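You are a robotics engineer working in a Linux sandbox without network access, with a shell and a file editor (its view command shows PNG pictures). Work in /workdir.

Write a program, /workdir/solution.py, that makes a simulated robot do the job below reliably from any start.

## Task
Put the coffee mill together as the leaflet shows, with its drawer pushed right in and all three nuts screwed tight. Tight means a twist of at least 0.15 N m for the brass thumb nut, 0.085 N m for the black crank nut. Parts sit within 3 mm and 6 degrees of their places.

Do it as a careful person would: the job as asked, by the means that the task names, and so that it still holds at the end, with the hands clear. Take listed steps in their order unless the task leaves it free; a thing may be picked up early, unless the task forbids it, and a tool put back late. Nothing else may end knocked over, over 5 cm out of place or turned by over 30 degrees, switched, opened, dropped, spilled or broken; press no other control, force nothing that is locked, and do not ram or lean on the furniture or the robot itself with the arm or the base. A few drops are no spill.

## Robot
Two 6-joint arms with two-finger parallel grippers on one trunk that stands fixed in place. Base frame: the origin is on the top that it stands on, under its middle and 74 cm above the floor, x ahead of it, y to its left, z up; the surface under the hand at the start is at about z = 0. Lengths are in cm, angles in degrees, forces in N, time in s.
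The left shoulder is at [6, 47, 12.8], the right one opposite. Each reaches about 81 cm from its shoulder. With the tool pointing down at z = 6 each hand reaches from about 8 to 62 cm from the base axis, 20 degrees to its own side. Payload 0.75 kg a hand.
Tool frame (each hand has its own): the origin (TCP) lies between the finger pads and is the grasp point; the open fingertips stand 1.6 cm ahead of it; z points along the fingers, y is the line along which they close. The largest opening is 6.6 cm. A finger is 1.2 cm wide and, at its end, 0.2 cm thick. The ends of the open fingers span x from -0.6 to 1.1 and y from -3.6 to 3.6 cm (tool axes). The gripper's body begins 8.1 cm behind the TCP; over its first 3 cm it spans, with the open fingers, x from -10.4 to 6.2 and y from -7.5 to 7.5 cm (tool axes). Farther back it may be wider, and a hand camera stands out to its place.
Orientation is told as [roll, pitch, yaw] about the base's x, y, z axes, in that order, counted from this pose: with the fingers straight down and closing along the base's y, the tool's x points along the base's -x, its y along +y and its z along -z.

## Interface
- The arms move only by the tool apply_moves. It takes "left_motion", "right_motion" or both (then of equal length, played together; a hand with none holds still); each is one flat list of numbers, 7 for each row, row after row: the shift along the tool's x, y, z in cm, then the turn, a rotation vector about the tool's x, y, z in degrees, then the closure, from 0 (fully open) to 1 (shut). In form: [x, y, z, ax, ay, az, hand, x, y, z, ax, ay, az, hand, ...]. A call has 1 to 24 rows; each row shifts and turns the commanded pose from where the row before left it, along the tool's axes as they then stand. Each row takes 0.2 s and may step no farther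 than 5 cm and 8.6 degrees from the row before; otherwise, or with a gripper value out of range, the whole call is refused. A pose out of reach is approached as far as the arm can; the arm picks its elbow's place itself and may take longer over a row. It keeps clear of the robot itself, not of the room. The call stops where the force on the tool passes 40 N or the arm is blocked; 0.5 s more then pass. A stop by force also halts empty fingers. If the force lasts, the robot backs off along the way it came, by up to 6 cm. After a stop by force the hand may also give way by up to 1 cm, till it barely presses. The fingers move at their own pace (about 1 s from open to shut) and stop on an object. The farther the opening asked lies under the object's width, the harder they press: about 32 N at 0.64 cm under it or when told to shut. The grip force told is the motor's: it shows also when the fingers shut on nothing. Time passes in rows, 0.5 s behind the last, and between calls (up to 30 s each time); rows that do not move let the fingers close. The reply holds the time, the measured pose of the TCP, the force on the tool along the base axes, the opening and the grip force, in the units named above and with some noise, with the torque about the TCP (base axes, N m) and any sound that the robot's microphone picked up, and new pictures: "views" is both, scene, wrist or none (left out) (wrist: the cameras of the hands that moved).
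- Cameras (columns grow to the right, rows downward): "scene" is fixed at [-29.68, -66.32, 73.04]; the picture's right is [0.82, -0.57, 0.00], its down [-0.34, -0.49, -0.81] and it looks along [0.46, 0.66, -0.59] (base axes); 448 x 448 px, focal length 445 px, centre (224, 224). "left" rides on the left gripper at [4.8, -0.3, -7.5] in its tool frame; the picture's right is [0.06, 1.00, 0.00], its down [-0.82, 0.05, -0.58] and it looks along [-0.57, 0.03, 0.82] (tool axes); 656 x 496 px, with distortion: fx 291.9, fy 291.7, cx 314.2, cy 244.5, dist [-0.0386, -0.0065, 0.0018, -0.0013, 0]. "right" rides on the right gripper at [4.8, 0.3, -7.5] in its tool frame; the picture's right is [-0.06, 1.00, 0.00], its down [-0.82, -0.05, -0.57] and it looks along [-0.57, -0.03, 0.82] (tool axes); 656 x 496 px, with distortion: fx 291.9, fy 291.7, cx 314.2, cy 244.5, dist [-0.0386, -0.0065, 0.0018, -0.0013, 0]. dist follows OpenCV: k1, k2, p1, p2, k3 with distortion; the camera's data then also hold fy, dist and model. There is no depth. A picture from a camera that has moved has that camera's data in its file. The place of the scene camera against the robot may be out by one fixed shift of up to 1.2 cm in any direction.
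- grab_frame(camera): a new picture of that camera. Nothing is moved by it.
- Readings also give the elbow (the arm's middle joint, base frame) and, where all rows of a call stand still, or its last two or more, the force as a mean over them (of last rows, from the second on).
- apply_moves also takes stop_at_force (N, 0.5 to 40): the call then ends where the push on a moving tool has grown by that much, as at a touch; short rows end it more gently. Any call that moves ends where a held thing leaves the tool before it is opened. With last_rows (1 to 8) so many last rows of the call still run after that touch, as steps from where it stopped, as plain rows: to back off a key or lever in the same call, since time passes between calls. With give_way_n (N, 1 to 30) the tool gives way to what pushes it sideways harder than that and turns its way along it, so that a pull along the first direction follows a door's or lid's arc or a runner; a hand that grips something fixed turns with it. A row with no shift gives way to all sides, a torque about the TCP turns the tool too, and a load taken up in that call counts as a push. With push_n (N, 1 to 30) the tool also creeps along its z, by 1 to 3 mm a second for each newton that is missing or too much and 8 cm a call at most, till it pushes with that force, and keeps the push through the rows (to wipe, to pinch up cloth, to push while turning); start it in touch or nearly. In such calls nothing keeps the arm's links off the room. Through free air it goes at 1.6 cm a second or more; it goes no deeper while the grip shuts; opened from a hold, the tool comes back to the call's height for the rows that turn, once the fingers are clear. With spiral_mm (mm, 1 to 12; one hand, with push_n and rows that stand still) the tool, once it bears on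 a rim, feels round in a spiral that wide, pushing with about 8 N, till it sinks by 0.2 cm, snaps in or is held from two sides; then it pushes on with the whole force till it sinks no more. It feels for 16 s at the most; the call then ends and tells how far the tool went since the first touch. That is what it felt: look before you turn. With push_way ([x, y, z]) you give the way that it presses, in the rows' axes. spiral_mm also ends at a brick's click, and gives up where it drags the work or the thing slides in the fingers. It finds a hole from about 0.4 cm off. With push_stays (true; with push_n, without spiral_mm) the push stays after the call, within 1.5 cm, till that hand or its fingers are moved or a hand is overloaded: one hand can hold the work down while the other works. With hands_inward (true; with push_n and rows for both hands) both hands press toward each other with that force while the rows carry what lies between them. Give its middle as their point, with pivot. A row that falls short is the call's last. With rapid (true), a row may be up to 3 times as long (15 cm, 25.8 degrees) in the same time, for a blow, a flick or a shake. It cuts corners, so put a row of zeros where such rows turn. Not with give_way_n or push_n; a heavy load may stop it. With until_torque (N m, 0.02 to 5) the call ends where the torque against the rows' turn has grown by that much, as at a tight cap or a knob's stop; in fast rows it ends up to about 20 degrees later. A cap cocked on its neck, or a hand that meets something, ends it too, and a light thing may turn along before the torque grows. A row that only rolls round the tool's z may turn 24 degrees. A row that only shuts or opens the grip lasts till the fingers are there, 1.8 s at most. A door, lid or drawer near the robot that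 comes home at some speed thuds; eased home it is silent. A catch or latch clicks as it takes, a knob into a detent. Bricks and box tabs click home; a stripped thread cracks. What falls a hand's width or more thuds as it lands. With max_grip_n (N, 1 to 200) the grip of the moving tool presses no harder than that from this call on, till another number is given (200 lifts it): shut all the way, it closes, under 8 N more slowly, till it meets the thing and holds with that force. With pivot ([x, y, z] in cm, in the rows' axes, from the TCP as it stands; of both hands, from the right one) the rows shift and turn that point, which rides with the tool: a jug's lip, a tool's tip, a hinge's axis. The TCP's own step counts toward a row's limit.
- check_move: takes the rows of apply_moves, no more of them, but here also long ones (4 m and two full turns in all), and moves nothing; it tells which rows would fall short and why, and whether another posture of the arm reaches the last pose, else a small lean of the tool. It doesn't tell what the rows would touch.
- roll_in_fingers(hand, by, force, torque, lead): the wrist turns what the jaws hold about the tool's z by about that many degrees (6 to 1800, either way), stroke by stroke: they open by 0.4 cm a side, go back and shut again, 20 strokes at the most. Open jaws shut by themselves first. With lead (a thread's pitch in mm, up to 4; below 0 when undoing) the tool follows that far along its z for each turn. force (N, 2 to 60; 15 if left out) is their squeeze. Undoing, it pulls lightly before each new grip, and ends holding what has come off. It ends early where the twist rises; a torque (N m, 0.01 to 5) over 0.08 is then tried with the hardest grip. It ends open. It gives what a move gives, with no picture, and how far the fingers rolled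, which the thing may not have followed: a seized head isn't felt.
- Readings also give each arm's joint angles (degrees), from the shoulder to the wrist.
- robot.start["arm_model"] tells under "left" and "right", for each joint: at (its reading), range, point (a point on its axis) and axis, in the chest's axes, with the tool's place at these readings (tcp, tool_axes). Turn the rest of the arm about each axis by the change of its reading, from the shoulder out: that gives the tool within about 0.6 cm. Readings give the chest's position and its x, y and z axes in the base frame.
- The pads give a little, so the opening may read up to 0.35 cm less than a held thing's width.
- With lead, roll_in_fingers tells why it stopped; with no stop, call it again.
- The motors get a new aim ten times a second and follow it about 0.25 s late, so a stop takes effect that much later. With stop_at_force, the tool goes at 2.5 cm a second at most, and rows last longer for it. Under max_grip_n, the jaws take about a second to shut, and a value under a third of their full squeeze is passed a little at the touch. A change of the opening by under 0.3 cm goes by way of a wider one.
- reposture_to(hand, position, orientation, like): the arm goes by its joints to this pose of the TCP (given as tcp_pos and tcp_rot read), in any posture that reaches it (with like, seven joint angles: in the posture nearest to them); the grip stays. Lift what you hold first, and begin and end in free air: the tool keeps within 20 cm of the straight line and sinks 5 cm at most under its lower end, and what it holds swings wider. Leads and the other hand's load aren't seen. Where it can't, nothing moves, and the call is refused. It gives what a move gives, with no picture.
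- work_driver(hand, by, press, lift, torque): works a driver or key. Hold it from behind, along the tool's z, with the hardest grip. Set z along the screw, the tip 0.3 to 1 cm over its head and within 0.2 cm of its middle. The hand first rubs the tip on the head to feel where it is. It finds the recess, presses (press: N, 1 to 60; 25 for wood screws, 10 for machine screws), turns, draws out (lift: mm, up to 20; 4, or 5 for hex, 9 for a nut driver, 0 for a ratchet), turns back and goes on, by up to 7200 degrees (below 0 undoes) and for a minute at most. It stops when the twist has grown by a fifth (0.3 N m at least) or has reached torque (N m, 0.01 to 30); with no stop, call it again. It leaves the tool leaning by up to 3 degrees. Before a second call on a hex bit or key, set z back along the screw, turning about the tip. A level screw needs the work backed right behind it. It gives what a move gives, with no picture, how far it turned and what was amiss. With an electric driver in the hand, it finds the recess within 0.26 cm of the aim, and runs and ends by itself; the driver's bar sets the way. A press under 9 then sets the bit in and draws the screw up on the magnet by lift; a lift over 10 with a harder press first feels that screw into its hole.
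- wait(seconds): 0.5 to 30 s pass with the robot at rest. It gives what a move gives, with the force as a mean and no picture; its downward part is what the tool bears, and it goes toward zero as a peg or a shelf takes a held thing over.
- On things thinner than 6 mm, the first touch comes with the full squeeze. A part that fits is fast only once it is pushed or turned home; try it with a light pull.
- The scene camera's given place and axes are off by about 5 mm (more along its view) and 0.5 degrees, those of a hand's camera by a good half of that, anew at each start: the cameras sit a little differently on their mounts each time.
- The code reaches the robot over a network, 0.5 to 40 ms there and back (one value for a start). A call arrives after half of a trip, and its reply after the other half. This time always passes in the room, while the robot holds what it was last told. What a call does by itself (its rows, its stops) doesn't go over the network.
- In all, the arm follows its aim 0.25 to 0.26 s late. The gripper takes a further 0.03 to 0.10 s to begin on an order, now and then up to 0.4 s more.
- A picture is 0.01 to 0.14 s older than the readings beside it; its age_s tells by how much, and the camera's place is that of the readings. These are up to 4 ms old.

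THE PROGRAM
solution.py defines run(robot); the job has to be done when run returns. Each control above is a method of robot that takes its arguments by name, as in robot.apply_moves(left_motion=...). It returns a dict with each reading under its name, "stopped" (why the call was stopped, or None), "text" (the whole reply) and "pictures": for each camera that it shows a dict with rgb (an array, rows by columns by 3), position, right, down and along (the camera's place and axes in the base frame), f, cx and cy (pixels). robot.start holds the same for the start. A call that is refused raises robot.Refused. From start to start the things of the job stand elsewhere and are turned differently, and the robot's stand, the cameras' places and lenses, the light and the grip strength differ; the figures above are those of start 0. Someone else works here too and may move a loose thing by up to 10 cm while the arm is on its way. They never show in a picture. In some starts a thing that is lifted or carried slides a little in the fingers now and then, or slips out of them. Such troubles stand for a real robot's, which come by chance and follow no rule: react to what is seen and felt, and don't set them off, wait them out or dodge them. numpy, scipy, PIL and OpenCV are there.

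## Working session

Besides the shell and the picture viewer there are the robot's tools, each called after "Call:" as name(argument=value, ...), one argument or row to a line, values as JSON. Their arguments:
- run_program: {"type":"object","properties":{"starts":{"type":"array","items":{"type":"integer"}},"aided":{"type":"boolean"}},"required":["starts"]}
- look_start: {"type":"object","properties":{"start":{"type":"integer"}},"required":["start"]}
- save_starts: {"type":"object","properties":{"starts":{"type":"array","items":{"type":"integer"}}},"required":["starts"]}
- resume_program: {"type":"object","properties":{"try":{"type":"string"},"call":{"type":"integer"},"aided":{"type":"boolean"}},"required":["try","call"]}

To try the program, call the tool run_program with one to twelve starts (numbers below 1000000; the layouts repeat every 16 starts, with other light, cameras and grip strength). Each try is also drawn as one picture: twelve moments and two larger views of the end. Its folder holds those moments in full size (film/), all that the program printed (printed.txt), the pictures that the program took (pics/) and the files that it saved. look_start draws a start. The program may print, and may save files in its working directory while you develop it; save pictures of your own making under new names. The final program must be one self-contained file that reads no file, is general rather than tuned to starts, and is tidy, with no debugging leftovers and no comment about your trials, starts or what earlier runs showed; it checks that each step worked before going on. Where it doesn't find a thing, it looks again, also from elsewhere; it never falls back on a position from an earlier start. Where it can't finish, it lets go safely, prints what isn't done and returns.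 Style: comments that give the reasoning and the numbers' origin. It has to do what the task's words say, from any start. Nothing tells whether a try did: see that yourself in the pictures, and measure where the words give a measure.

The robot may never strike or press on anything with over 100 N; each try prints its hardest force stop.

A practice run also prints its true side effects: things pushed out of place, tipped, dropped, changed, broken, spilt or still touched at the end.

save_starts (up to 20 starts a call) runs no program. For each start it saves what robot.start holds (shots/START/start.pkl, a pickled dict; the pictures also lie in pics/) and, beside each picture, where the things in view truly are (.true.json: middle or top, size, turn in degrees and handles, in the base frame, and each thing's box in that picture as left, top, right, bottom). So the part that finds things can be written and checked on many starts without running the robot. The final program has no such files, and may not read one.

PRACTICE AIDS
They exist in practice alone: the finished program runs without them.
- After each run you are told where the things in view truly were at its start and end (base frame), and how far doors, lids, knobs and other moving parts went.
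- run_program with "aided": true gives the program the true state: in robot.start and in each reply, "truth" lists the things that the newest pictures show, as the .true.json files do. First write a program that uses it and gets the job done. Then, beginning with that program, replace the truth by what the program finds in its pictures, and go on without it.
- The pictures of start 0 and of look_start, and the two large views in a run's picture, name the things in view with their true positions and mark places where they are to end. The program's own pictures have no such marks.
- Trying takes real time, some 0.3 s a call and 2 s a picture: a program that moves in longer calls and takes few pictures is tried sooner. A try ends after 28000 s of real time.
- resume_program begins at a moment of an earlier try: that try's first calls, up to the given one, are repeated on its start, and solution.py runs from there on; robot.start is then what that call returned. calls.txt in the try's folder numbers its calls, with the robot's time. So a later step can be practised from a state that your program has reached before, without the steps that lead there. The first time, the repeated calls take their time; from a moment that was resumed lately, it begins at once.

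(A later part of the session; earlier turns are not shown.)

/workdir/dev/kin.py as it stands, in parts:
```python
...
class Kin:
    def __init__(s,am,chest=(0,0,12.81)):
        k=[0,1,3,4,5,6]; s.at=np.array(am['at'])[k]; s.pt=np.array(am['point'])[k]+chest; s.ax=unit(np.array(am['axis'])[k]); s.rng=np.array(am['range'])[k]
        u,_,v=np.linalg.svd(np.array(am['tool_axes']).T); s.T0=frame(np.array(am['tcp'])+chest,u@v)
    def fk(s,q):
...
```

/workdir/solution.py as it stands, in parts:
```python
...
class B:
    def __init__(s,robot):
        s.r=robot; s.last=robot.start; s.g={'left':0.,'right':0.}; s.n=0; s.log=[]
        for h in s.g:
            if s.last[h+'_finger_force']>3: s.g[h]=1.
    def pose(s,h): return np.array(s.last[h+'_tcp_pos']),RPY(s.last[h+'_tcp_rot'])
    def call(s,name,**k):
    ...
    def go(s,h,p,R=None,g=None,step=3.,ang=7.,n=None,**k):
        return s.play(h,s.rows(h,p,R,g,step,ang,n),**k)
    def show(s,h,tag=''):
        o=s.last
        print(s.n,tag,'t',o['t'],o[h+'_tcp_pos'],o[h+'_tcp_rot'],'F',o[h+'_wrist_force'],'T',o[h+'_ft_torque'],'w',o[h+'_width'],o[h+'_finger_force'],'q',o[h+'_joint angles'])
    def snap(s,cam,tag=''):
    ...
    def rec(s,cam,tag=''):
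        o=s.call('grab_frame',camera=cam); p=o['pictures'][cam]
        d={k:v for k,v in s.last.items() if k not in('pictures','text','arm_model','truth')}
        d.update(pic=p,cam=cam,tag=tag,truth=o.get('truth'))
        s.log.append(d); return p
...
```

View /workdir/tmp/m1.png

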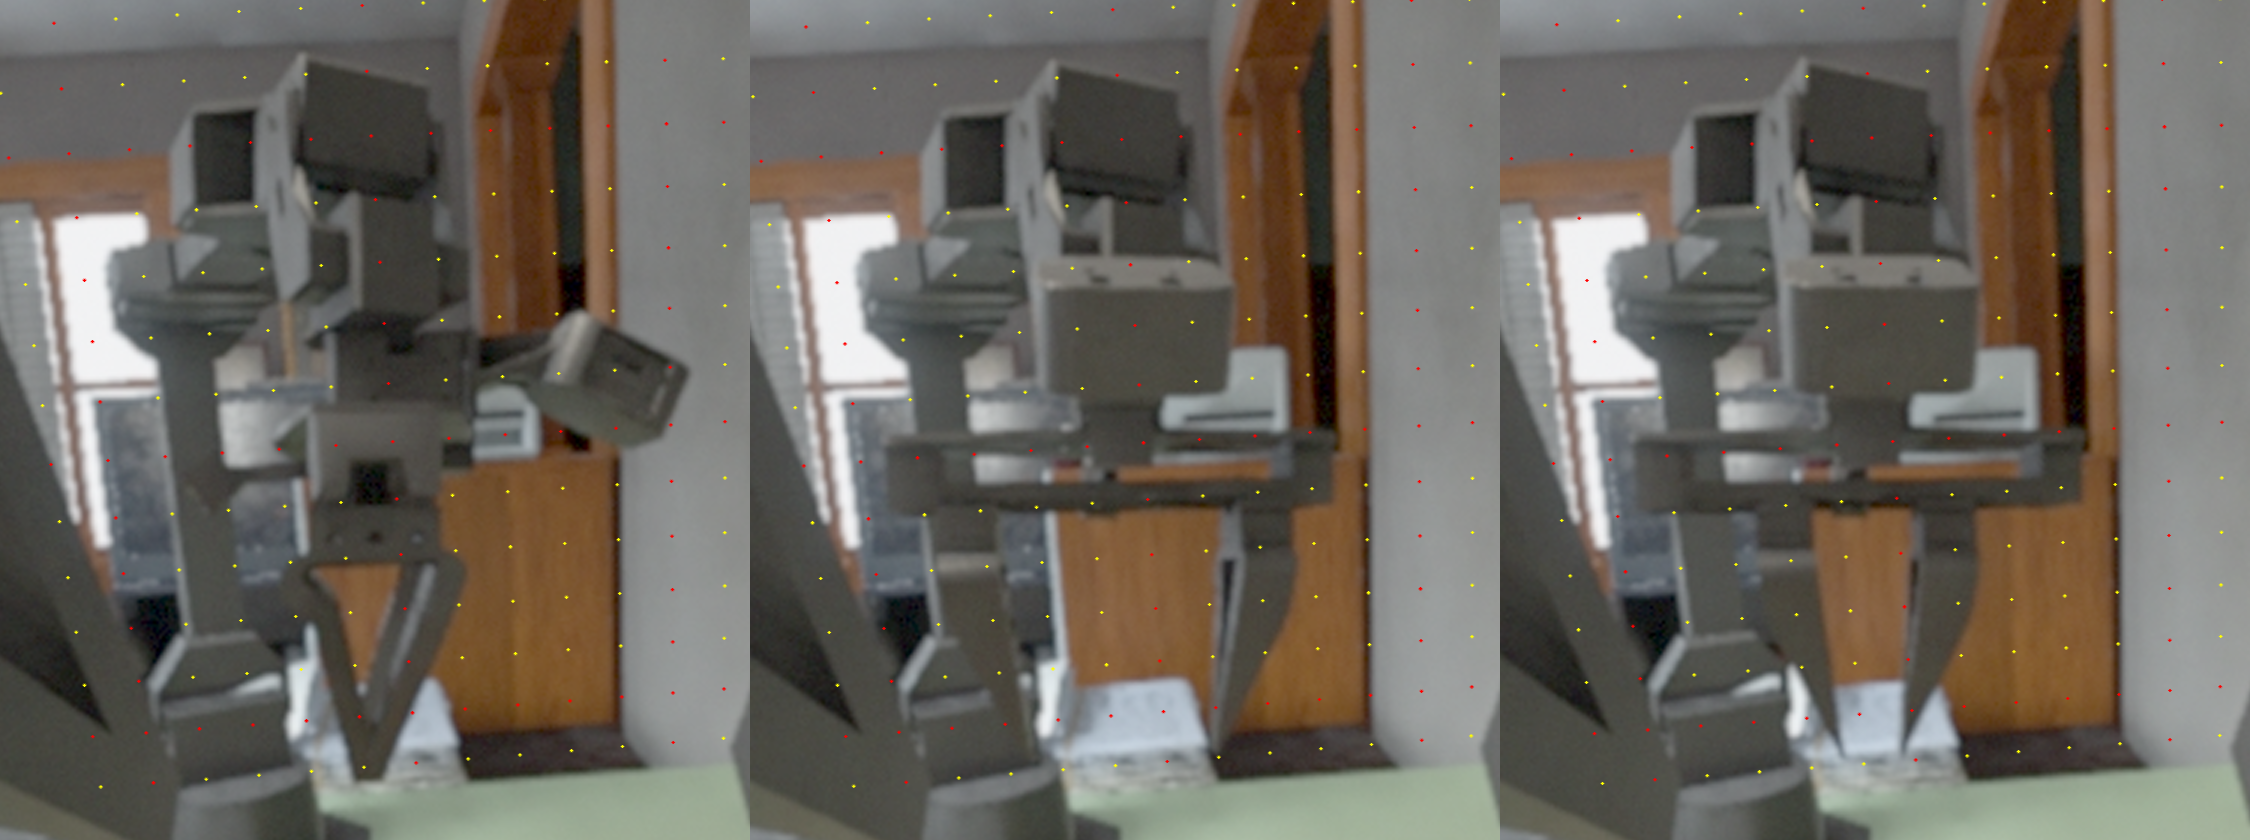

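View /workdir/tmp/m2.png

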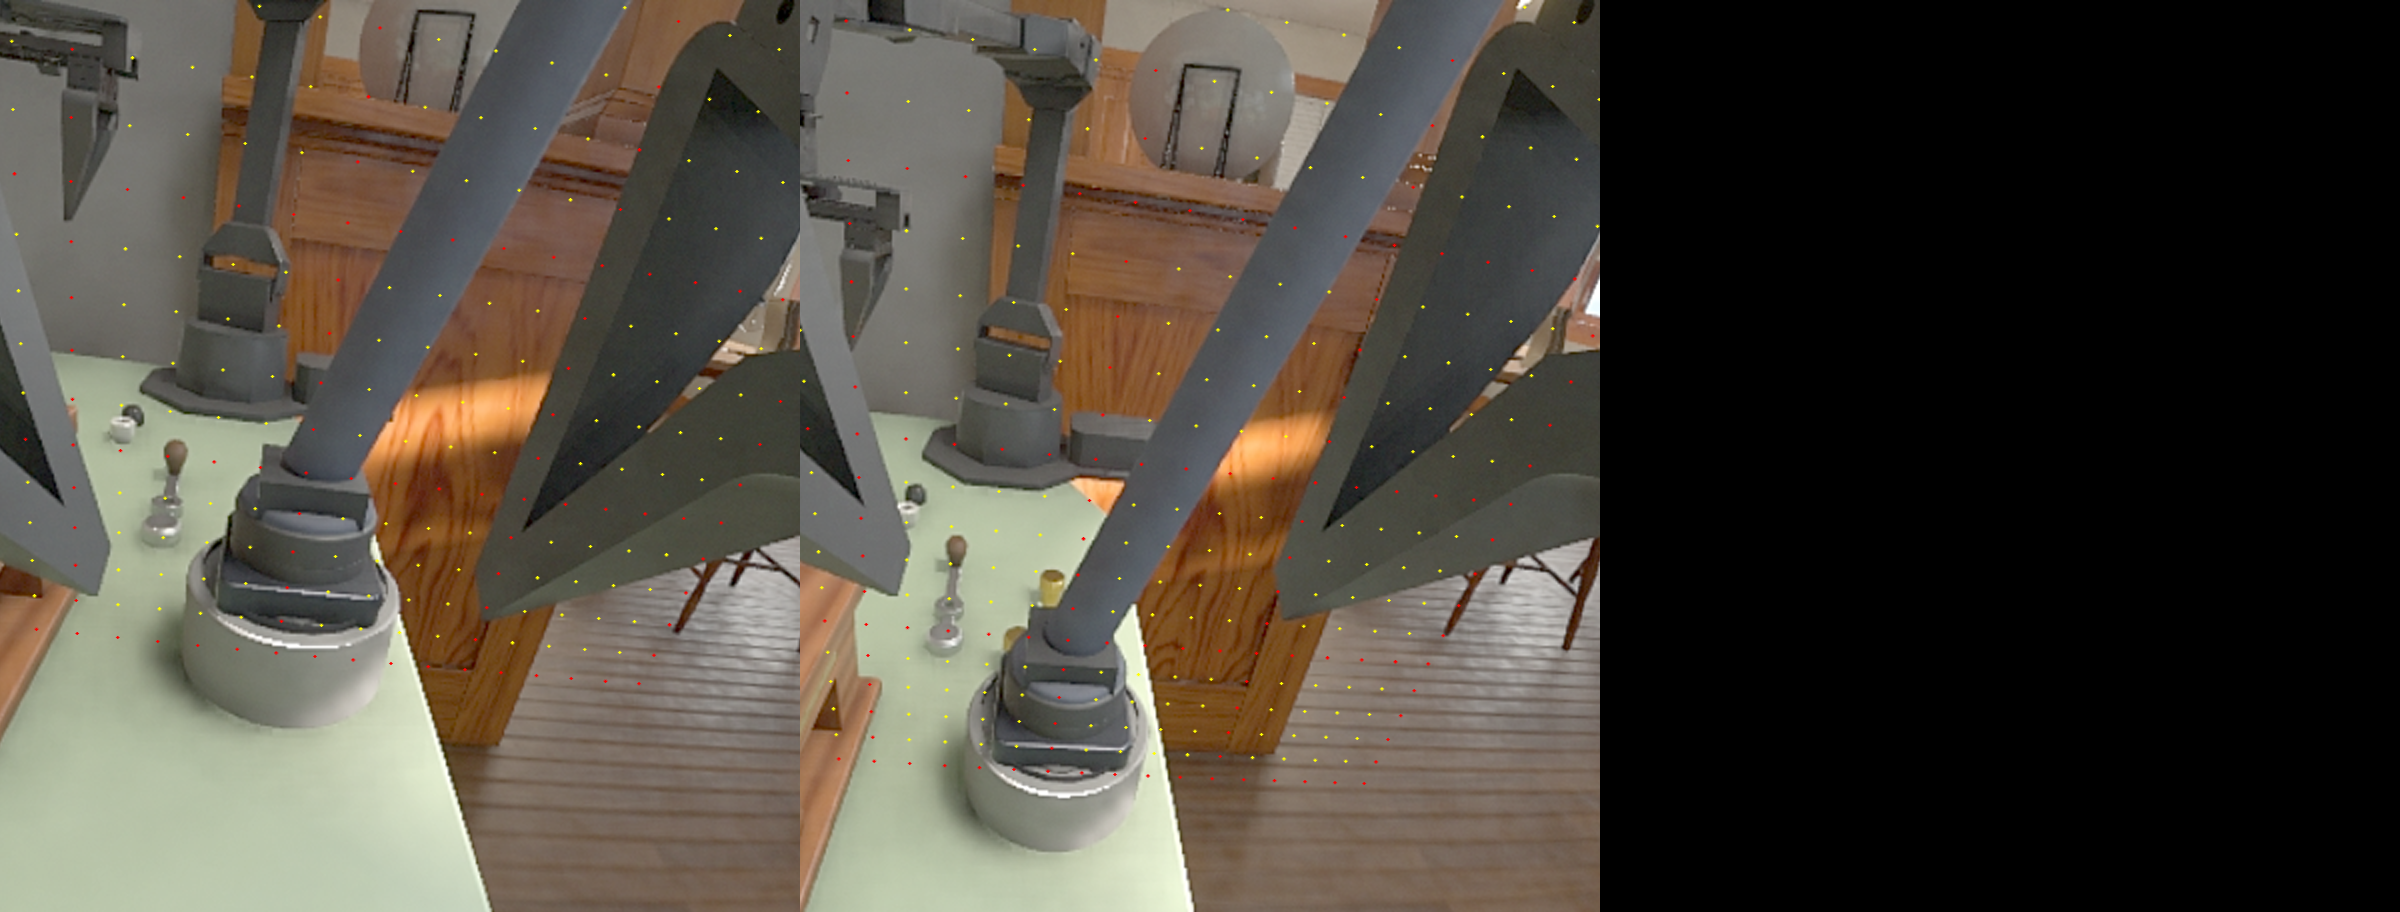

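```bash
mkdir -p /workdir/src && cd /workdir/src && cat > a_geo.py <<'E'
"""Put the coffee mill together with two soft arms and their hand cameras.

The arms' readings are some degrees and millimetres off, and the parts fit to within a millimetre.
So every part is placed by sight: the outlines of the mill and of the held part are fitted in one and
the same picture, which gives the one's place against the other whatever the arm's errors are.

Units are cm, degrees and N.  A pose is a 4 x 4 matrix.
"""
import itertools

import cv2
import numpy as np
from scipy.spatial.transform import Rotation


# ------------------------------------------------------------------------------------------ geometry

inv = np.linalg.inv
norm = np.linalg.norm


def unit(v):
    v = np.asarray(v, float)
    return v / (norm(v, axis=-1, keepdims=True) + 1e-12)


def rot(vector):
    return cv2.Rodrigues(np.radians(np.asarray(vector, float)))[0]


def rotvec(pose):
    return Rotation.from_matrix(pose[:3, :3]).as_rotvec(degrees=True)


def frame(point=(0, 0, 0), turn=(0, 0, 0)):
    """A pose from a point and a rotation matrix or rotation vector."""
    pose = np.eye(4)
    pose[:3, 3] = point
    pose[:3, :3] = turn if np.ndim(turn) == 2 else rot(turn)
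    return pose


def twist(six):
    return frame(six[:3], six[3:6])


def flat(x, y, yaw=0.0, z=0.0):
    return frame((x, y, z), (0, 0, yaw))


def raised(pose, height):
    return frame((0, 0, height)) @ pose


def apply(pose, points):
    return np.asarray(points) @ pose[:3, :3].T + pose[:3, 3]


def gap(goal, pose):
    """Shift and turn that lead from pose to goal, along the axes that both are given in."""
    return np.r_[goal[:3, 3] - pose[:3, 3], rotvec(goal @ inv(pose))]


def between(start, end, share):
    step = gap(end, start) * share
    return frame(start[:3, 3] + step[:3], rot(step[3:]) @ start[:3, :3])


def yaw_of(pose):
    return np.degrees(np.arctan2(pose[1, 0] - pose[0, 1], pose[0, 0] + pose[1, 1]))


def tilt_of(pose):
    return np.degrees(np.arccos(np.clip(pose[2, 2], -1, 1)))


def wrap(angle, period=360):
    return (angle + period / 2) % period - period / 2


FINGERS_DOWN = np.diag([-1.0, 1, -1])


def hand_pose(point, yaw, lean=0.0):
    """The tool at a point, fingers down.  A lean below 0 points them away from the camera's side."""
    return frame(point, rot((0, 0, yaw)) @ rot((0, lean, 0)) @ FINGERS_DOWN)


# -------------------------------------------------------------------------------------------- shapes
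# A solid is a loft: a stack of loops with equally many points, running up its outside.

def loop(radius, z, centre=(0, 0), n=36):
    angle = np.arange(n) * 2 * np.pi / n
    return np.column_stack([centre[0] + radius * np.cos(angle), centre[1] + radius * np.sin(angle),
                            np.full(n, float(z))])


def hexagon(across, z, n=36):
    """With a corner on the x axis."""
    return loop(across / 2 / np.cos(np.radians(np.arange(n) * 360 / n % 60 - 30)), z, n=n)


def square(half, corner, z, n=36):
    angle = np.radians(np.arange(4)[:, None] * 90 + np.linspace(0, 90, n // 4)).ravel()
    signs = np.repeat([[1, 1], [-1, 1], [-1, -1], [1, -1]], n // 4, axis=0)
    rim = signs * (half - corner) + corner * np.column_stack([np.cos(angle), np.sin(angle)])
    return np.column_stack([rim, np.full(n, float(z))])


def rect(x0, x1, y0, y1, z):
    return np.array([[x1, y1, z], [x0, y1, z], [x0, y0, z], [x1, y0, z]], float)


def capped(*loops):
    return np.array([loops[0] * 0 + loops[0].mean(0), *loops, loops[-1] * 0 + loops[-1].mean(0)])


def ring(*loops):
    return np.array([*loops, loops[0]])


def turned(profile, centre=(0, 0), n=36):
    return [loop(radius, z, centre, n) for radius, z in profile]


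def box(x0, x1, y0, y1, z0, z1):
    return capped(rect(x0, x1, y0, y1, z0), rect(x0, x1, y0, y1, z1))


def along_x(loft):
    """Lays a loft's z along -x, so that its x points up."""
    return loft @ rot((0, -90, 0)).T


class Shape:
    """Solids as triangles, as samples along their edges (for outlines) and as a cloud (for clearance)."""

    def __init__(self, *lofts, pitch=0.1):
        self.lofts = lofts
        self.corners = corners = np.concatenate([loft.reshape(-1, 3) for loft in lofts])
        triangles, edges, first = [], [], 0
        for loft in lofts:
            rows, n = loft.shape[:2]
            here = first + np.arange(rows * n).reshape(rows, n)
            first += rows * n
            beside = np.roll(here, -1, 1)
            a, b, c, d = here[:-1], beside[:-1], beside[1:], here[1:]
            faces = unit(np.cross(corners[c] - corners[a], corners[d] - corners[b]))
            triangles += [np.stack(t, -1).reshape(-1, 3) for t in ((a, b, c), (a, c, d))]
            for ends, other in ((b, np.roll(faces, 1, 0)), (d, np.roll(faces, 1, 1))):
                edges.append((a.ravel(), ends.ravel(), other.reshape(-1, 3), faces.reshape(-1, 3)))
        triangles = np.concatenate(triangles)
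        a, b, c = np.moveaxis(corners[triangles], 1, 0)
        area = norm(np.cross(b - a, c - a), axis=1) / 2
        self.triangles = triangles[area > 1e-7]

        # A Kronecker sequence spreads the cloud evenly over the surface: about one point per 0.3 cm^2.
        k = np.arange(max(200, int(area.sum() / 0.3))) + 0.5
        face = np.searchsorted(np.cumsum(area), k / len(k) * area.sum())
        u, v = np.sqrt(k * 0.7549 % 1)[:, None], (k * 0.5698 % 1)[:, None]
        self.cloud = a[face] * (1 - u) + b[face] * u * (1 - v) + c[face] * u * v
        self.bounds = np.array([corners.min(0), corners.max(0)])

        start, end, side1, side2 = (np.concatenate(column) for column in zip(*edges))
        length, bend = norm(corners[start] - corners[end], axis=1), (side1 * side2).sum(1)
        count = np.where((length > 1e-5) & (bend < 0.9999), np.maximum(1, np.round(length / pitch)), 0).astype(int)
        edge = np.repeat(np.arange(len(count)), count)
        share = (np.arange(len(edge)) - np.repeat(np.cumsum(count) - count, count) + 0.5) / count[edge]
        self.ends, self.share = (start[edge], end[edge]), share[:, None]
        self.points = corners[start[edge]] * (1 - self.share) + corners[end[edge]] * self.share
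        self.tangents = unit(corners[end[edge]] - corners[start[edge]])
        self.sides = side1[edge], side2[edge]
        self.outward = unit(side1[edge] + side2[edge])
        self.sharp = bend[edge] < np.cos(np.radians(28))  # gentler bends are the facets of a round

    def outline(self, pose, others=()):
        """The edge samples that a camera sees (pose: in its axes), and which of them end a face's view."""
        to_eye = inv(pose)[:3, 3] - self.points
        faces1, faces2 = ((side * to_eye).sum(1) > 0 for side in self.sides)
        index = np.flatnonzero((faces1 != faces2) | (self.sharp & faces1 & faces2))
        lifted = apply(pose, self.points[index] + 0.015 * self.outward[index])
        seen = lifted[:, 2] > 1
        for shape, where in (*others, (self, pose)):
            seen[seen] = ~shape.hides(where, lifted[seen])
        return index[seen], (faces1 != faces2)[index[seen]]

    def hides(self, pose, points):
        """Which of these points lie behind the shape; both are given in a camera's axes."""
        a, b, c = np.moveaxis(apply(pose, self.corners)[self.triangles], 1, 0)
        normal = np.cross(b - a, c - a)
        depth = (normal * a).sum(1)
        front = depth < 0
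        points = points.astype(np.float32)
        covered = points @ normal[front].T.astype(np.float32) < depth[front]
        for p, q in ((a, b), (b, c), (c, a)):
            covered &= points @ np.cross(p[front], q[front]).T.astype(np.float32) <= 0
        return covered.any(1)


E
cat > b_vis.py <<'E'
# ------------------------------------------------------------------------------------------ pictures

class View:
    """A hand camera's picture.  pose is the camera's best known place; fingers is what they hide."""

    def __init__(self, picture):
        self.rgb = picture["rgb"]
        self.height, self.width = self.rgb.shape[:2]
        self.focal = np.array([picture["f"], picture.get("fy", picture["f"])])
        self.centre = np.array([picture["cx"], picture["cy"]])
        self.lens = np.array(picture.get("dist", np.zeros(5)), float)
        left, _, right = np.linalg.svd(np.column_stack([picture[axis] for axis in ("right", "down", "along")]))
        self.told = self.pose = frame(picture["position"], left @ right)
        self.smooth = cv2.GaussianBlur(self.rgb.astype(np.float32), (0, 0), 0.7)
        self.fingers = ()

    def pixels(self, points):
        """Where points, given in the camera's axes, show."""
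        depth = np.maximum(points[..., 2], 0.3)
        x, y = points[..., 0] / depth, points[..., 1] / depth
        r2 = np.minimum(x * x + y * y, 2.6)  # past the picture's corner the lens formula folds back
        k1, k2, p1, p2 = self.lens[:4]
        gain = 1 + k1 * r2 + k2 * r2 * r2
        bent = [x * gain + 2 * p1 * x * y + p2 * (r2 + 2 * x * x), y * gain + 2 * p2 * x * y + p1 * (r2 + 2 * y * y)]
        return np.stack(bent, -1) * self.focal + self.centre

    def within(self, pixels, margin=3):
        return ((pixels > margin) & (pixels < [self.width - 1 - margin, self.height - 1 - margin])).all(-1)

    def sample(self, pixels, image=None):
        pixels = pixels.astype(np.float32)
        return cv2.remap(self.smooth if image is None else image, pixels[..., 0], pixels[..., 1], cv2.INTER_LINEAR,
                         borderMode=cv2.BORDER_REPLICATE)

    def cover(self, shape, pose):
        """The pixels that a shape covers (pose: in the camera's axes)."""
        mask = np.zeros((self.height, self.width), np.uint8)
        points = apply(pose, shape.corners)
        ahead = (points[shape.triangles, 2] > 0.3).all(1)
        for triangle in np.round(self.pixels(points)[shape.triangles[ahead]]).astype(np.int32):
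            cv2.fillConvexPoly(mask, triangle, 1)
        return mask


# How well a step from one colour (inside) to another (outside) suits an edge.  Logarithms make that
# independent of the light; the 12 keeps the grain of dark pixels from counting.

def any_step(inside, outside):
    return norm(np.log((inside + 12) / (outside + 12)), axis=-1)


def dark_inside(inside, outside):
    return np.log((outside + 12) / (inside + 12)).mean(-1)


def wood_inside(inside, outside):
    step = np.log((inside + 12) / (outside + 12))
    return 2 * np.maximum(step[..., 0] - step[..., 1], 0) + 0.3 * norm(step, axis=-1)


class Outline:
    """A shape's edges against those of a picture.  pose(x) is its place in the camera's axes."""

    def __init__(self, view, shape, pose, others=(), step=any_step, keep=None):
        self.view, self.shape, self.pose, self.step, self.keep = view, shape, pose, step, keep
        self.others = (*view.fingers, *others)

    def search(self, x, reach):
        """Notes the four strongest edges of the picture within reach pixels across each sample."""
        shape, view, pose = self.shape, self.view, self.pose(x)
        index, rim = shape.outline(pose, self.others)
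        at, ahead, out = (view.pixels(apply(pose, shape.points[index] + 0.01 * way))
                          for way in (0, shape.tangents[index], shape.outward[index]))
        along = unit(ahead - at)
        across = along[:, ::-1] * [1, -1]
        across *= np.where(((out - at) * across).sum(1) < 0, -1, 1)[:, None]
        wanted = np.flatnonzero(view.within(at) & (self.keep(shape.points[index]) if self.keep else True))
        cells = np.round(at[wanted] / 2.5) @ [1, 4096]  # closer samples would only repeat the same pixels
        wanted = wanted[np.unique(cells, return_index=True)[1]]
        self.index, self.at, self.across, along, rim = (a[wanted] for a in (index, at, across, along, rim))
        self.offsets = self.strengths = np.zeros((0, 4))
        if not len(wanted):
            return
        steps = np.arange(-reach - 3, reach + 3.1)
        lines = self.at[:, None] + steps[:, None] * self.across[:, None]
        colour = sum(view.sample(lines + side * along[:, None]) for side in (-1.5, 0, 1.5)) / 3
        slope = norm(colour[:, 2:] - colour[:, :-2], axis=-1)
        before, peak, after = slope[:, :-2], slope[:, 1:-1], slope[:, 2:]
        inside, outside = colour[:, :-4], colour[:, 4:]
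        strength = np.where(rim[:, None], self.step(inside, outside), any_step(inside, outside))
        is_edge = (peak > before) & (peak >= after) & (peak > 4) & view.within(lines[:, 2:-2], 2)
        strength = np.maximum(strength - 0.06, 0) * is_edge  # wood grain and noise stay under 6 %
        offset = steps[2:-2] + is_edge * 0.5 * (before - after) / np.minimum(before - 2 * peak + after, -1e-6)
        best = np.argsort(-strength, axis=1)[:, :4]
        self.offsets = np.take_along_axis(offset, best, 1)
        self.strengths = np.take_along_axis(strength / (strength + 0.25), best, 1)

    def shift(self, x):
        """How far, in pixels across the edge, each sample has gone since the search."""
        return ((self.view.pixels(apply(self.pose(x), self.shape.points[self.index])) - self.at) * self.across).sum(1)

    def hits(self, x, within=1.2):
        return ((np.abs(self.offsets - self.shift(x)[:, None]) < within) & (self.strengths > 0.1)).any(1)


class Fit:
    """Lays outlines on their pictures' edges, starting from x, with a prior of 0 and spread sigma.

    Each round pulls the samples toward the edges within its blur (pixels).  score is the share of
    the samples that end on an edge, count their number, and cov the covariance of x.
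    """

    def __init__(self, outlines, x, sigma, blurs):
        x, prior = np.array(x, float), 1 / np.square(np.array(sigma, float))
        for blur in blurs:
            for outline in outlines:
                outline.search(x, int(2.5 * blur + 2))
            slopes = np.column_stack([np.concatenate([o.shift(x + nudge) for o in outlines]) / 1e-3
                                      for nudge in 1e-3 * np.eye(len(x))])
            offsets = np.concatenate([o.offsets for o in outlines])
            strengths = np.concatenate([o.strengths for o in outlines])
            step = np.zeros(len(x))
            for width in blur * np.linspace(1, 0.65, 8):
                pull = strengths * np.exp(-0.5 * ((offsets - (slopes @ step)[:, None]) / width) ** 2)
                total = pull.sum(1)
                aim = (pull * offsets).sum(1) / (total + 1e-9)
                weight = total / (total + 0.25) / (4 * width ** 2)  # neighbours err alike: four count as one
                normal = (slopes * weight[:, None]).T @ slopes + np.diag(prior)
                step = np.linalg.solve(normal, slopes.T @ (weight * aim) - prior * x)
            x += step
        hits = np.concatenate([o.hits(x) for o in outlines])
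        self.outlines, self.x, self.cov = outlines, x, inv(normal)
        self.count, self.score = len(hits), hits.sum() / (len(hits) + 5)


def best_fit(make_outlines, starts, sigma, blurs, enough=1.0):
    """The best of the fits from several starting points."""
    best = None
    for start in starts:
        fit = Fit(make_outlines(), start, sigma, blurs)
        if best is None or fit.score > best.score:
            best = fit
        if best.score >= enough:
            break
    return best


E
cat > c_arm.py <<'E'
# ------------------------------------------------------------------------------------------ the arms

OPEN = 6.6  # the largest opening


class FingerEdges:
    """The edges of the open fingers that the hand's own camera sees, as measured in its pictures."""

    def __init__(self, width):
        lines = np.array([[(0.8, 0, 1.576), (-0.02, 0, 1.576), (0, -1, 0)],  # from, to, outward
                          [(0.882, 0.21, 1.5), (1.767, 2.224, -3), (1, 0, 0)],
                          [(-0.196, 0.018, 1.394), (-2.341, 0.618, -4.5), (-1, -1, 0)],
                          [(0.93, 0.76, -4.31), (0.779, 0.637, -3.416), (-1, 0, 0)]])
        lines[:, :2, 1] += width / 2
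        start, end, self.outward = np.repeat(np.concatenate([lines, lines * [1, -1, 1]]), 24, axis=0).swapaxes(0, 1)
        self.points = start + (end - start) * np.tile((np.arange(24) + 0.5) / 24, 8)[:, None]
        self.tangents = unit(end - start)

    def outline(self, pose, others=()):
        return np.arange(len(self.points)), np.ones(len(self.points), bool)


def finger_solids(width):
    """Both fingers, slightly too thick, for what they hide from the camera."""
    blade = capped(rect(-3.16, 2.46, 0.74, 3.36, -6.5), rect(-0.19, 0.96, -0.06, 0.24, 1.64))
    bulge = np.array([(1.85, -3.7), (2.3, -4), (2.75, -4.6), (2.85, -5.3), (2.6, -6), (3.2, -7.2), (0, -7.2), (0, -3.7)])
    root = capped(*(np.insert(bulge, 1, y, axis=1) for y in (0.55, 2.6)))
    one = [loft + [0, width / 2, 0] for loft in (blade, root)]
    return Shape(*one, *((loft * [1, -1, 1])[:, ::-1] for loft in one), pitch=9)


def hand_boxes(width):
    """Boxes (low corner, high corner) round the hand in tool axes, measured in the other hand's pictures."""
    y = width / 2
    finger = np.array([[(-0.45, y, 0.8), (1.05, y + 0.55, 1.6)], [(-0.75, y, 0), (1.2, y + 0.9, 0.8)],
                       [(-1.6, y + 0.15, -2.3), (1.65, y + 1.8, 0)], [(-2.9, y + 0.4, -8.1), (2.9, y + 2.7, -2.3)]])
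    body = np.array([[(-2.4, -7.5, -10.5), (2.4, 7.5, -8.1)],  # the rail
                     [(-3.5, -3, -11), (6.2, 3, -8.1)],  # the links that drive the fingers
                     [(-10.6, -2.4, -14.5), (-3, 2.4, -9.6)],  # the housing that stands out
                     [(-3.3, -3.3, -23.5), (3.3, 3.3, -10.5)]])  # the wrist
    return np.concatenate([finger, np.sort(finger * [1, -1, 1], axis=1), body])


def box_distance(boxes, points):
    """The least distance from the boxes to the points; below 0 where a point is inside."""
    if not len(points):
        return 99.0
    beyond = np.abs(points[:, None] - boxes.mean(1)) - (boxes[:, 1] - boxes[:, 0]) / 2
    return float((norm(np.maximum(beyond, 0), axis=-1) + np.minimum(beyond.max(-1), 0)).min())


def box_corners(boxes):
    return np.concatenate([boxes[:, ends, [0, 1, 2]] for ends in itertools.product((0, 1), repeat=3)])


class Trouble(Exception):
    """A step did not work; it may be worth another try."""


class Arm:
    """One arm.  Its methods take and give true poses: its readings, corrected by `errors`."""

    JOINTS = [0, 1, 3, 4, 5, 6]  # of the seven readings, the third is no joint

    def __init__(self, robot, name):
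        self.robot, self.name, start = robot, name, robot.start
        model, chest = start["arm_model"][name], np.array(start["chest position"])
        self.zero, self.limits, self.hinges, axes = (np.array(model[key], float)[self.JOINTS]
                                                     for key in ("at", "range", "point", "axis"))
        self.hinges, self.axes = self.hinges + chest, unit(axes)
        left, _, right = np.linalg.svd(np.transpose(model["tool_axes"]))
        self.zero_tool = frame(model["tcp"] + chest, left @ right)
        self.side = np.sign(self.hinges[0, 1])
        self.errors = np.zeros(9)  # what to add to the six joint readings, and a shift of the whole arm
        self.lead = np.zeros(6)  # how far each joint's aim lies ahead of the joint
        self.closure = 1 - start[name + "_width"] / OPEN
        self.held = self.grasp = None  # the part in the hand, and its pose in tool axes
        self.read(start)

        # The camera sits some millimetres off its told place.  The open fingers show by how much.
        view = View(start["pictures"][name])
        self.told_mount = inv(self.reading) @ view.told

        def mount(x):
            return frame(x[:3]) @ self.told_mount @ frame(turn=x[3:])

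        edges = FingerEdges(self.width)
        fit = best_fit(lambda: [Outline(view, edges, lambda x: inv(mount(x)), step=dark_inside)],
                       0.4 * np.vstack([np.zeros(6), np.eye(6)[:2], -np.eye(6)[:2]]), [0.3] * 3 + [0.2] * 3,
                       (14, 8, 5, 3, 2, 1, 0.7), enough=0.85)
        self.mount, self.mount_score = mount(fit.x), fit.score

    # Kinematics

    def chain(self, joints):
        """The tool's pose as it would be read at these joint angles, its Jacobian, and the joints' places."""
        pose, places, axes = np.eye(4), [], []
        for hinge, axis, angle in zip(self.hinges, self.axes, joints - self.zero):
            places.append(apply(pose, hinge))
            axes.append(pose[:3, :3] @ axis)
            turn = rot(axis * angle)
            pose = pose @ frame(hinge - turn @ hinge, turn)
        pose, places, axes = pose @ self.zero_tool, np.array(places), np.array(axes)
        return pose, np.vstack([np.radians(np.cross(axes, pose[:3, 3] - places)).T, axes.T]), places

    def unchain(self, pose, joints):
        """Joint angles for a pose as it would be read, by Newton's method; None if it is out of reach."""
        joints = np.array(joints, float)
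        for _ in range(14):
            here, slopes, _ = self.chain(joints)
            left = gap(pose, here)
            if np.abs(left).max() < 2e-3:
                return joints
            step = np.linalg.solve(slopes.T @ slopes + 1e-6 * np.eye(6), slopes.T @ left)
            joints += step * min(1, 45 / np.abs(step).max())
        return None

    def tool_at(self, joints, errors=None):
        errors = self.errors if errors is None else errors
        return frame(errors[6:]) @ self.chain(joints + errors[:6])[0]

    def joints_for(self, pose, near=None):
        """Joint readings for a true pose; None where the arm can't or shouldn't go."""
        if near is None:  # elbow up, facing the pose, and rolled about right
            toward = pose[:2, 3] - self.hinges[0, :2]
            near = np.array([np.degrees(np.arctan2(toward[1], toward[0])) * self.axes[0, 2], 10, 80, 0, 90, 0])
            here, slopes, _ = self.chain(near)
            near[5] = gap(pose, here)[3:] @ slopes[3:, 5]
        joints = self.unchain(frame(-self.errors[6:]) @ pose, near + self.errors[:6])
        if joints is None:
            return None
        joints -= self.errors[:6]
        joints[5] = near[5] + wrap(joints[5] - near[5]) if abs(near[5]) < 150 else wrap(joints[5])
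        # Furniture stands close behind the shoulders: leaning back by over 32 degrees meets it.
        # A wrist pitched under 12 degrees, or an elbow nearly straight, is near a singularity.
        low, high = np.maximum(self.limits[:, 0] + 4, [-180, -27, 12, -100, 12, -180]), self.limits[:, 1] - 4
        return joints if (joints > low).all() and (joints < high).all() else None

    @property
    def tool(self):
        return self.tool_at(self.joints)

    def read(self, reply):
        turn = Rotation.from_euler("xyz", reply[self.name + "_tcp_rot"], degrees=True).as_matrix()
        self.reading = frame(reply[self.name + "_tcp_pos"], turn @ FINGERS_DOWN)
        # The tool's pose is read more finely than the joints are.
        self.joints = self.unchain(self.reading, np.array(reply[self.name + "_joint angles"])[self.JOINTS])
        self.width, self.squeeze = reply[self.name + "_width"], reply[self.name + "_finger_force"]
        self.force = np.array(reply[self.name + "_wrist_force"])
        self.torque = np.array(reply[self.name + "_ft_torque"])

    def look(self):
        view = View(self.robot.grab_frame(camera=self.name)["pictures"][self.name])
        view.arm, view.joints = self, self.unchain(view.told @ inv(self.told_mount), self.joints)
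        view.pose = self.tool_at(view.joints) @ self.mount
        view.fingers = [(finger_solids(self.width), inv(self.mount))]
        return view

    # Motion

    def slack(self):
        """How far a joint's aim must lead before friction lets it move; the shoulder's grows with reach."""
        reach = norm(self.reading[:2, 3] - self.hinges[0, :2])
        return np.array([0.12, 0.2 + 0.012 * reach, 0.45, 0.12, 0.27, 0.13])

    def play(self, rows, **options):
        """Plays rows (shift and turn) with the present closure.  Returns why they stopped, or None."""
        for first in range(0, len(rows), 24):
            motion = [float(value) for row in rows[first:first + 24] for value in (*row, self.closure)]
            self.reply = self.robot.apply_moves(**{self.name + "_motion": motion}, **options)
            self.read(self.reply)
            if self.reply["stopped"]:
                self.lead = np.zeros(6)  # a stop sets the aim to where the arm is
                return self.reply["stopped"]
        return None

    def follow(self, path, pace=1.0, touching=False, **options):
        """Goes through a list of joint angles, with each joint's aim leading by what friction takes."""
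        before, slack = self.joints, self.slack()
        aims, last = [before + self.lead], before
        for joints in path:
            # Rows of 3 cm and 7 degrees at a pace of 1.  Joints that are there already get no lead.
            size = gap(self.chain(joints)[0], self.chain(last)[0])
            count = int(np.ceil(max(norm(size[:3]) / 3, norm(size[3:]) / 7, np.abs(joints - last).max() / 7) / pace))
            way = np.clip((joints - last) / 0.06, -1, 1)
            aims += list(np.linspace(last, joints, max(count, 1) + 1)[1:] + slack * way)
            last = joints
        poses = [self.chain(aim)[0] for aim in aims]
        stopped = self.play([gap(inv(a) @ b, np.eye(4)) for a, b in zip(poses, poses[1:])], **options)
        if not stopped:
            self.lead, moved = aims[-1] - self.joints, self.joints - before
            if not touching:
                # A joint that has moved trails by just the slack.  Each call's aim scatters by 0.1 degrees,
                # so after a short move that is only half believed.
                belief = np.clip(np.abs(moved) / 0.15 - 0.5, 0, 1) * np.clip(0.4 + np.abs(moved).max() / 10, 0, 1)
                self.lead += belief * (self.slack() * np.where(way == 0, np.sign(moved), np.sign(way)) - self.lead)
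                self.lead = np.clip(self.lead, -slack - 0.25, slack + 0.25)
        return stopped

    def line(self, start, end, joints):
        """Joint angles along a straight line, from joints (at start) on; None if it leaves the reach."""
        size, path = gap(end, start), [joints]
        for share in np.linspace(0, 1, 2 + int(max(norm(size[:3]) / 2.9, norm(size[3:]) / 6.9)))[1:]:
            path.append(self.joints_for(between(start, end, share), path[-1]))
            if path[-1] is None:
                return None
        return path[1:]

    def slide(self, goal, **options):
        """Goes straight to a pose.  Returns why it stopped, or None."""
        path = self.line(self.tool, goal, self.joints)
        if path is None:
            raise Trouble(f"the {self.name} arm can't go straight to {goal[:3, 3].round(1)}")
        return self.follow(path, **options)

    def settle(self, goal, within=0.05, tries=6, point=(0, 0, 0)):
        """Corrects until a point of the tool is this close to its place at goal (height counts half)."""
        for _ in range(tries):
            left = gap(goal @ frame(point), self.tool @ frame(point))
            if norm(left[:3] * [1, 1, 0.5]) < within and norm(left[3:]) < 0.25 + 3 * within:
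                return True
            stopped = self.slide(goal)
            if stopped:
                raise Trouble(stopped)
        return False

    def grip(self, width, force=200):
        """Opens or shuts the fingers toward a width."""
        self.closure = float(np.clip(1 - width / OPEN, 0, 1))
        return self.play([np.zeros(6)], max_grip_n=force)

    # Keeping clear

    def clearance(self, pose, cloud, width=None, loaded=False):
        """The hand's least distance to a cloud and, but for the fingertips, to the table."""
        boxes = hand_boxes(self.width if width is None else width)
        table = apply(pose, box_corners(boxes[[2, 3, 6, 7, 8, 9, 10, 11]]))[:, 2].min()
        if loaded and self.held:
            near = apply(inv(pose @ self.grasp), cloud)
            load = box_distance(self.held.shape.bounds[None], near[(np.abs(near) < 16).all(1)])
            table = min(table, load, apply(pose @ self.grasp, self.held.shape.corners)[:, 2].min())
        local = apply(inv(pose), cloud)
        near = (np.abs(local - [-2, 0, -11]) < [12, 11, 16]).all(1)
        return min(table, box_distance(boxes, local[near]), 3.0)

    def path_is_clear(self, path, cloud, margin):
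        for start, end in zip(path, path[1:]):
            for joints in np.linspace(start, end, 2 + int(np.abs(end - start).max() / 3)):
                pose, _, places = self.chain(joints + self.errors[:6])
                forearm = np.linspace(places[2], places[4], 6)  # 4 cm is its half width at the elbow
                if (self.clearance(frame(self.errors[6:]) @ pose, cloud, loaded=True) < margin
                        or pose[2, 3] < 1.6 + margin
                        or norm(cloud[cloud[:, 2] > 12][::4, None] - forearm, axis=-1).min() < 4 + margin):
                    return False
        return True

    def rest_pose(self, height=22):
        """Well to the arm's own side, clear of the other arm's work."""
        return hand_pose((22, 30 * self.side, height), -45 * self.side)

    def route(self, goal, cloud, joints=None):
        """A clear path to goal: straight up, across in the joints' own arcs, straight down."""
        here, joints = self.tool, self.joints_for(goal) if joints is None else joints
        if joints is None:
            return None
        rises, vias = (0, 3, 6, 10, 15, 20), [[]] + [[self.joints_for(self.rest_pose(z))] for z in (18, 27)]
        ups = {h: self.line(here, raised(here, h), self.joints) if h else [] for h in rises}
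        downs = {h: self.line(goal, raised(goal, h), joints) if h else [] for h in rises}
        for margin in (2.0, 1.0, 0.4):
            for up, down, via in sorted(itertools.product(rises, rises, range(3)), key=lambda c: c[0] + c[1] + 20 * c[2]):
                if ups[up] is None or downs[down] is None:
                    continue
                first, last = [self.joints] + ups[up], downs[down][::-1] + [joints]
                if (all(self.path_is_clear([end, end], cloud, margin) for end in (first[-1], last[0]))
                        and self.path_is_clear([first[-1], *vias[via], last[0]], cloud, margin)):
                    return first[1:] + vias[via] + last
        return None

    def travel(self, goal, cloud, joints=None):
        path = self.route(goal, cloud, joints)
        if path is None:
            raise Trouble(f"the {self.name} arm has no clear way to {goal[:3, 3].round(1)}")
        stopped = self.follow(path)
        if stopped:
            raise Trouble(stopped)

    def viewpoint(self, target, distance, yaw, lean=0.0, above=22):
        """The tool pose that shows a target at a distance, so many degrees above the picture's middle."""
        pose = hand_pose((0, 0, 0), yaw, lean)
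        spot = distance * np.array([0, -np.sin(np.radians(above)), np.cos(np.radians(above))])
        return frame(np.asarray(target) - apply(pose @ self.mount, spot)) @ pose


E
cat > ../dev/e6.py <<'E'
import pickle
def run(robot):
    arms=[Arm(robot,n) for n in('left','right')]; log=[]
    print([round(a.mount_score,2) for a in arms])
    cloud=np.concatenate([Shape(box(8,29,-13,13,0,13),box(-6,45,-40,40,0,1),box(33,55,-55,8,0,26),capped(loop(3.5,0),loop(3.5,10),loop(1.7,10),loop(1.7,50,(-20,0))),pitch=9).cloud[::5]])
    def rec(a,tag):
        o=robot.grab_frame(camera=a.name); log.append(dict(name=a.name,pic=o['pictures'][a.name],tag=tag,joints=a.joints,width=a.width,truth=o.get('truth')))
    for a in arms: a.travel(a.rest_pose(),cloud)
    for a in arms:
        s=a.side
        for tag,tg,dist,yaw,lean,ab in[('case',(19,0,10),23,-70,0,12),('case',(19,0,10),20,-10,0,10),('case',(19,0,10),20,-135,0,8),
            ('s',(6,12,0),30,-100,0,22),('s',(4,27,0),29,-100,10,24),('s',(18,28,0),29,-60,10,24),('s',(32,20,0),31,0,0,22),('s',(20,20,0),30,-170,0,24),('s',(7,22,0),28,-170,0,22)]:
            for dl in(0,5,-5,10,-10,15,-15):
                T=a.viewpoint((tg[0],tg[1]*s,tg[2]),dist,yaw*s,lean+dl,ab)
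                if a.route(T,cloud): break
            else: print('no',a.name,tg); continue
            if dl: print(a.name,tg,dl)
            try: a.travel(T,cloud)
            except Trouble as e: print(e)
            rec(a,tag); log[-1]['left']=gap(T,a.tool)
        a.travel(a.rest_pose(),cloud)
    pickle.dump(dict(log=log,start=robot.start),open('log.pkl','wb'))
E
cd ..; cat src/a_geo.py src/b_vis.py src/c_arm.py dev/e6.py > solution.py
cat > dev/fake.py <<'E'
import pickle,numpy as np,importlib.util,sys,time
def load(path='/workdir/solution.py'):
    sp=importlib.util.spec_from_file_location('sol',path); m=importlib.util.module_from_spec(sp); sys.modules['sol']=m; sp.loader.exec_module(m); return m
class Fake:
    """kinematic stand-in, to catch plain errors before a real try"""
    class Refused(Exception): pass
    def __init__(s,S,n):
        s.S=S; s.start=pickle.load(open(f'/workdir/shots/{n}/start.pkl','rb')); s.o=dict(s.start); s.arms={h:S.Arm(s,h) for h in('left','right')}; s.n=0; s.t=0
    def apply_moves(s,**k):
        S=s.S; s.n+=1
        for h,a in s.arms.items():
            if h+'_motion' not in k: continue
            R=np.reshape(k[h+'_motion'],(-1,7)); T=a.reading; q=a.joints; s.t+=.5+.2*len(R)
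            for r in R:
                assert np.linalg.norm(r[:3])<=5 and np.linalg.norm(r[3:6])<=8.6,r
                T=T@S.twist(r); q=a.unchain(T,q)
            s.o.update({h+'_tcp_pos':T[:3,3],h+'_tcp_rot':S.Rotation.from_matrix(T[:3,:3]@S.FINGERS_DOWN).as_euler('xyz',degrees=True),h+'_joint angles':np.insert(q,2,0),h+'_width':6.6*(1-r[6])}); a.read(s.o)
        return dict(s.o)
    def grab_frame(s,camera):
        a=s.arms[camera]; C=a.reading@a.told_mount
        return {'pictures':{camera:dict(s.start['pictures'][camera],position=C[:3,3],right=C[:3,0],down=C[:3,1],along=C[:3,2])}}
if __name__=='__main__':
    import os; os.chdir('/workdir/tmp'); S=load(); r=Fake(S,int(sys.argv[1])); t=time.time(); S.run(r); print('calls',r.n,'sim',r.t,'cpu',time.time()-t)
E
python dev/fake.py 3
```

```text
[np.float64(0.87), np.float64(0.92)]
calls 24 sim 61.99999999999999 cpu 12.982248306274414
```

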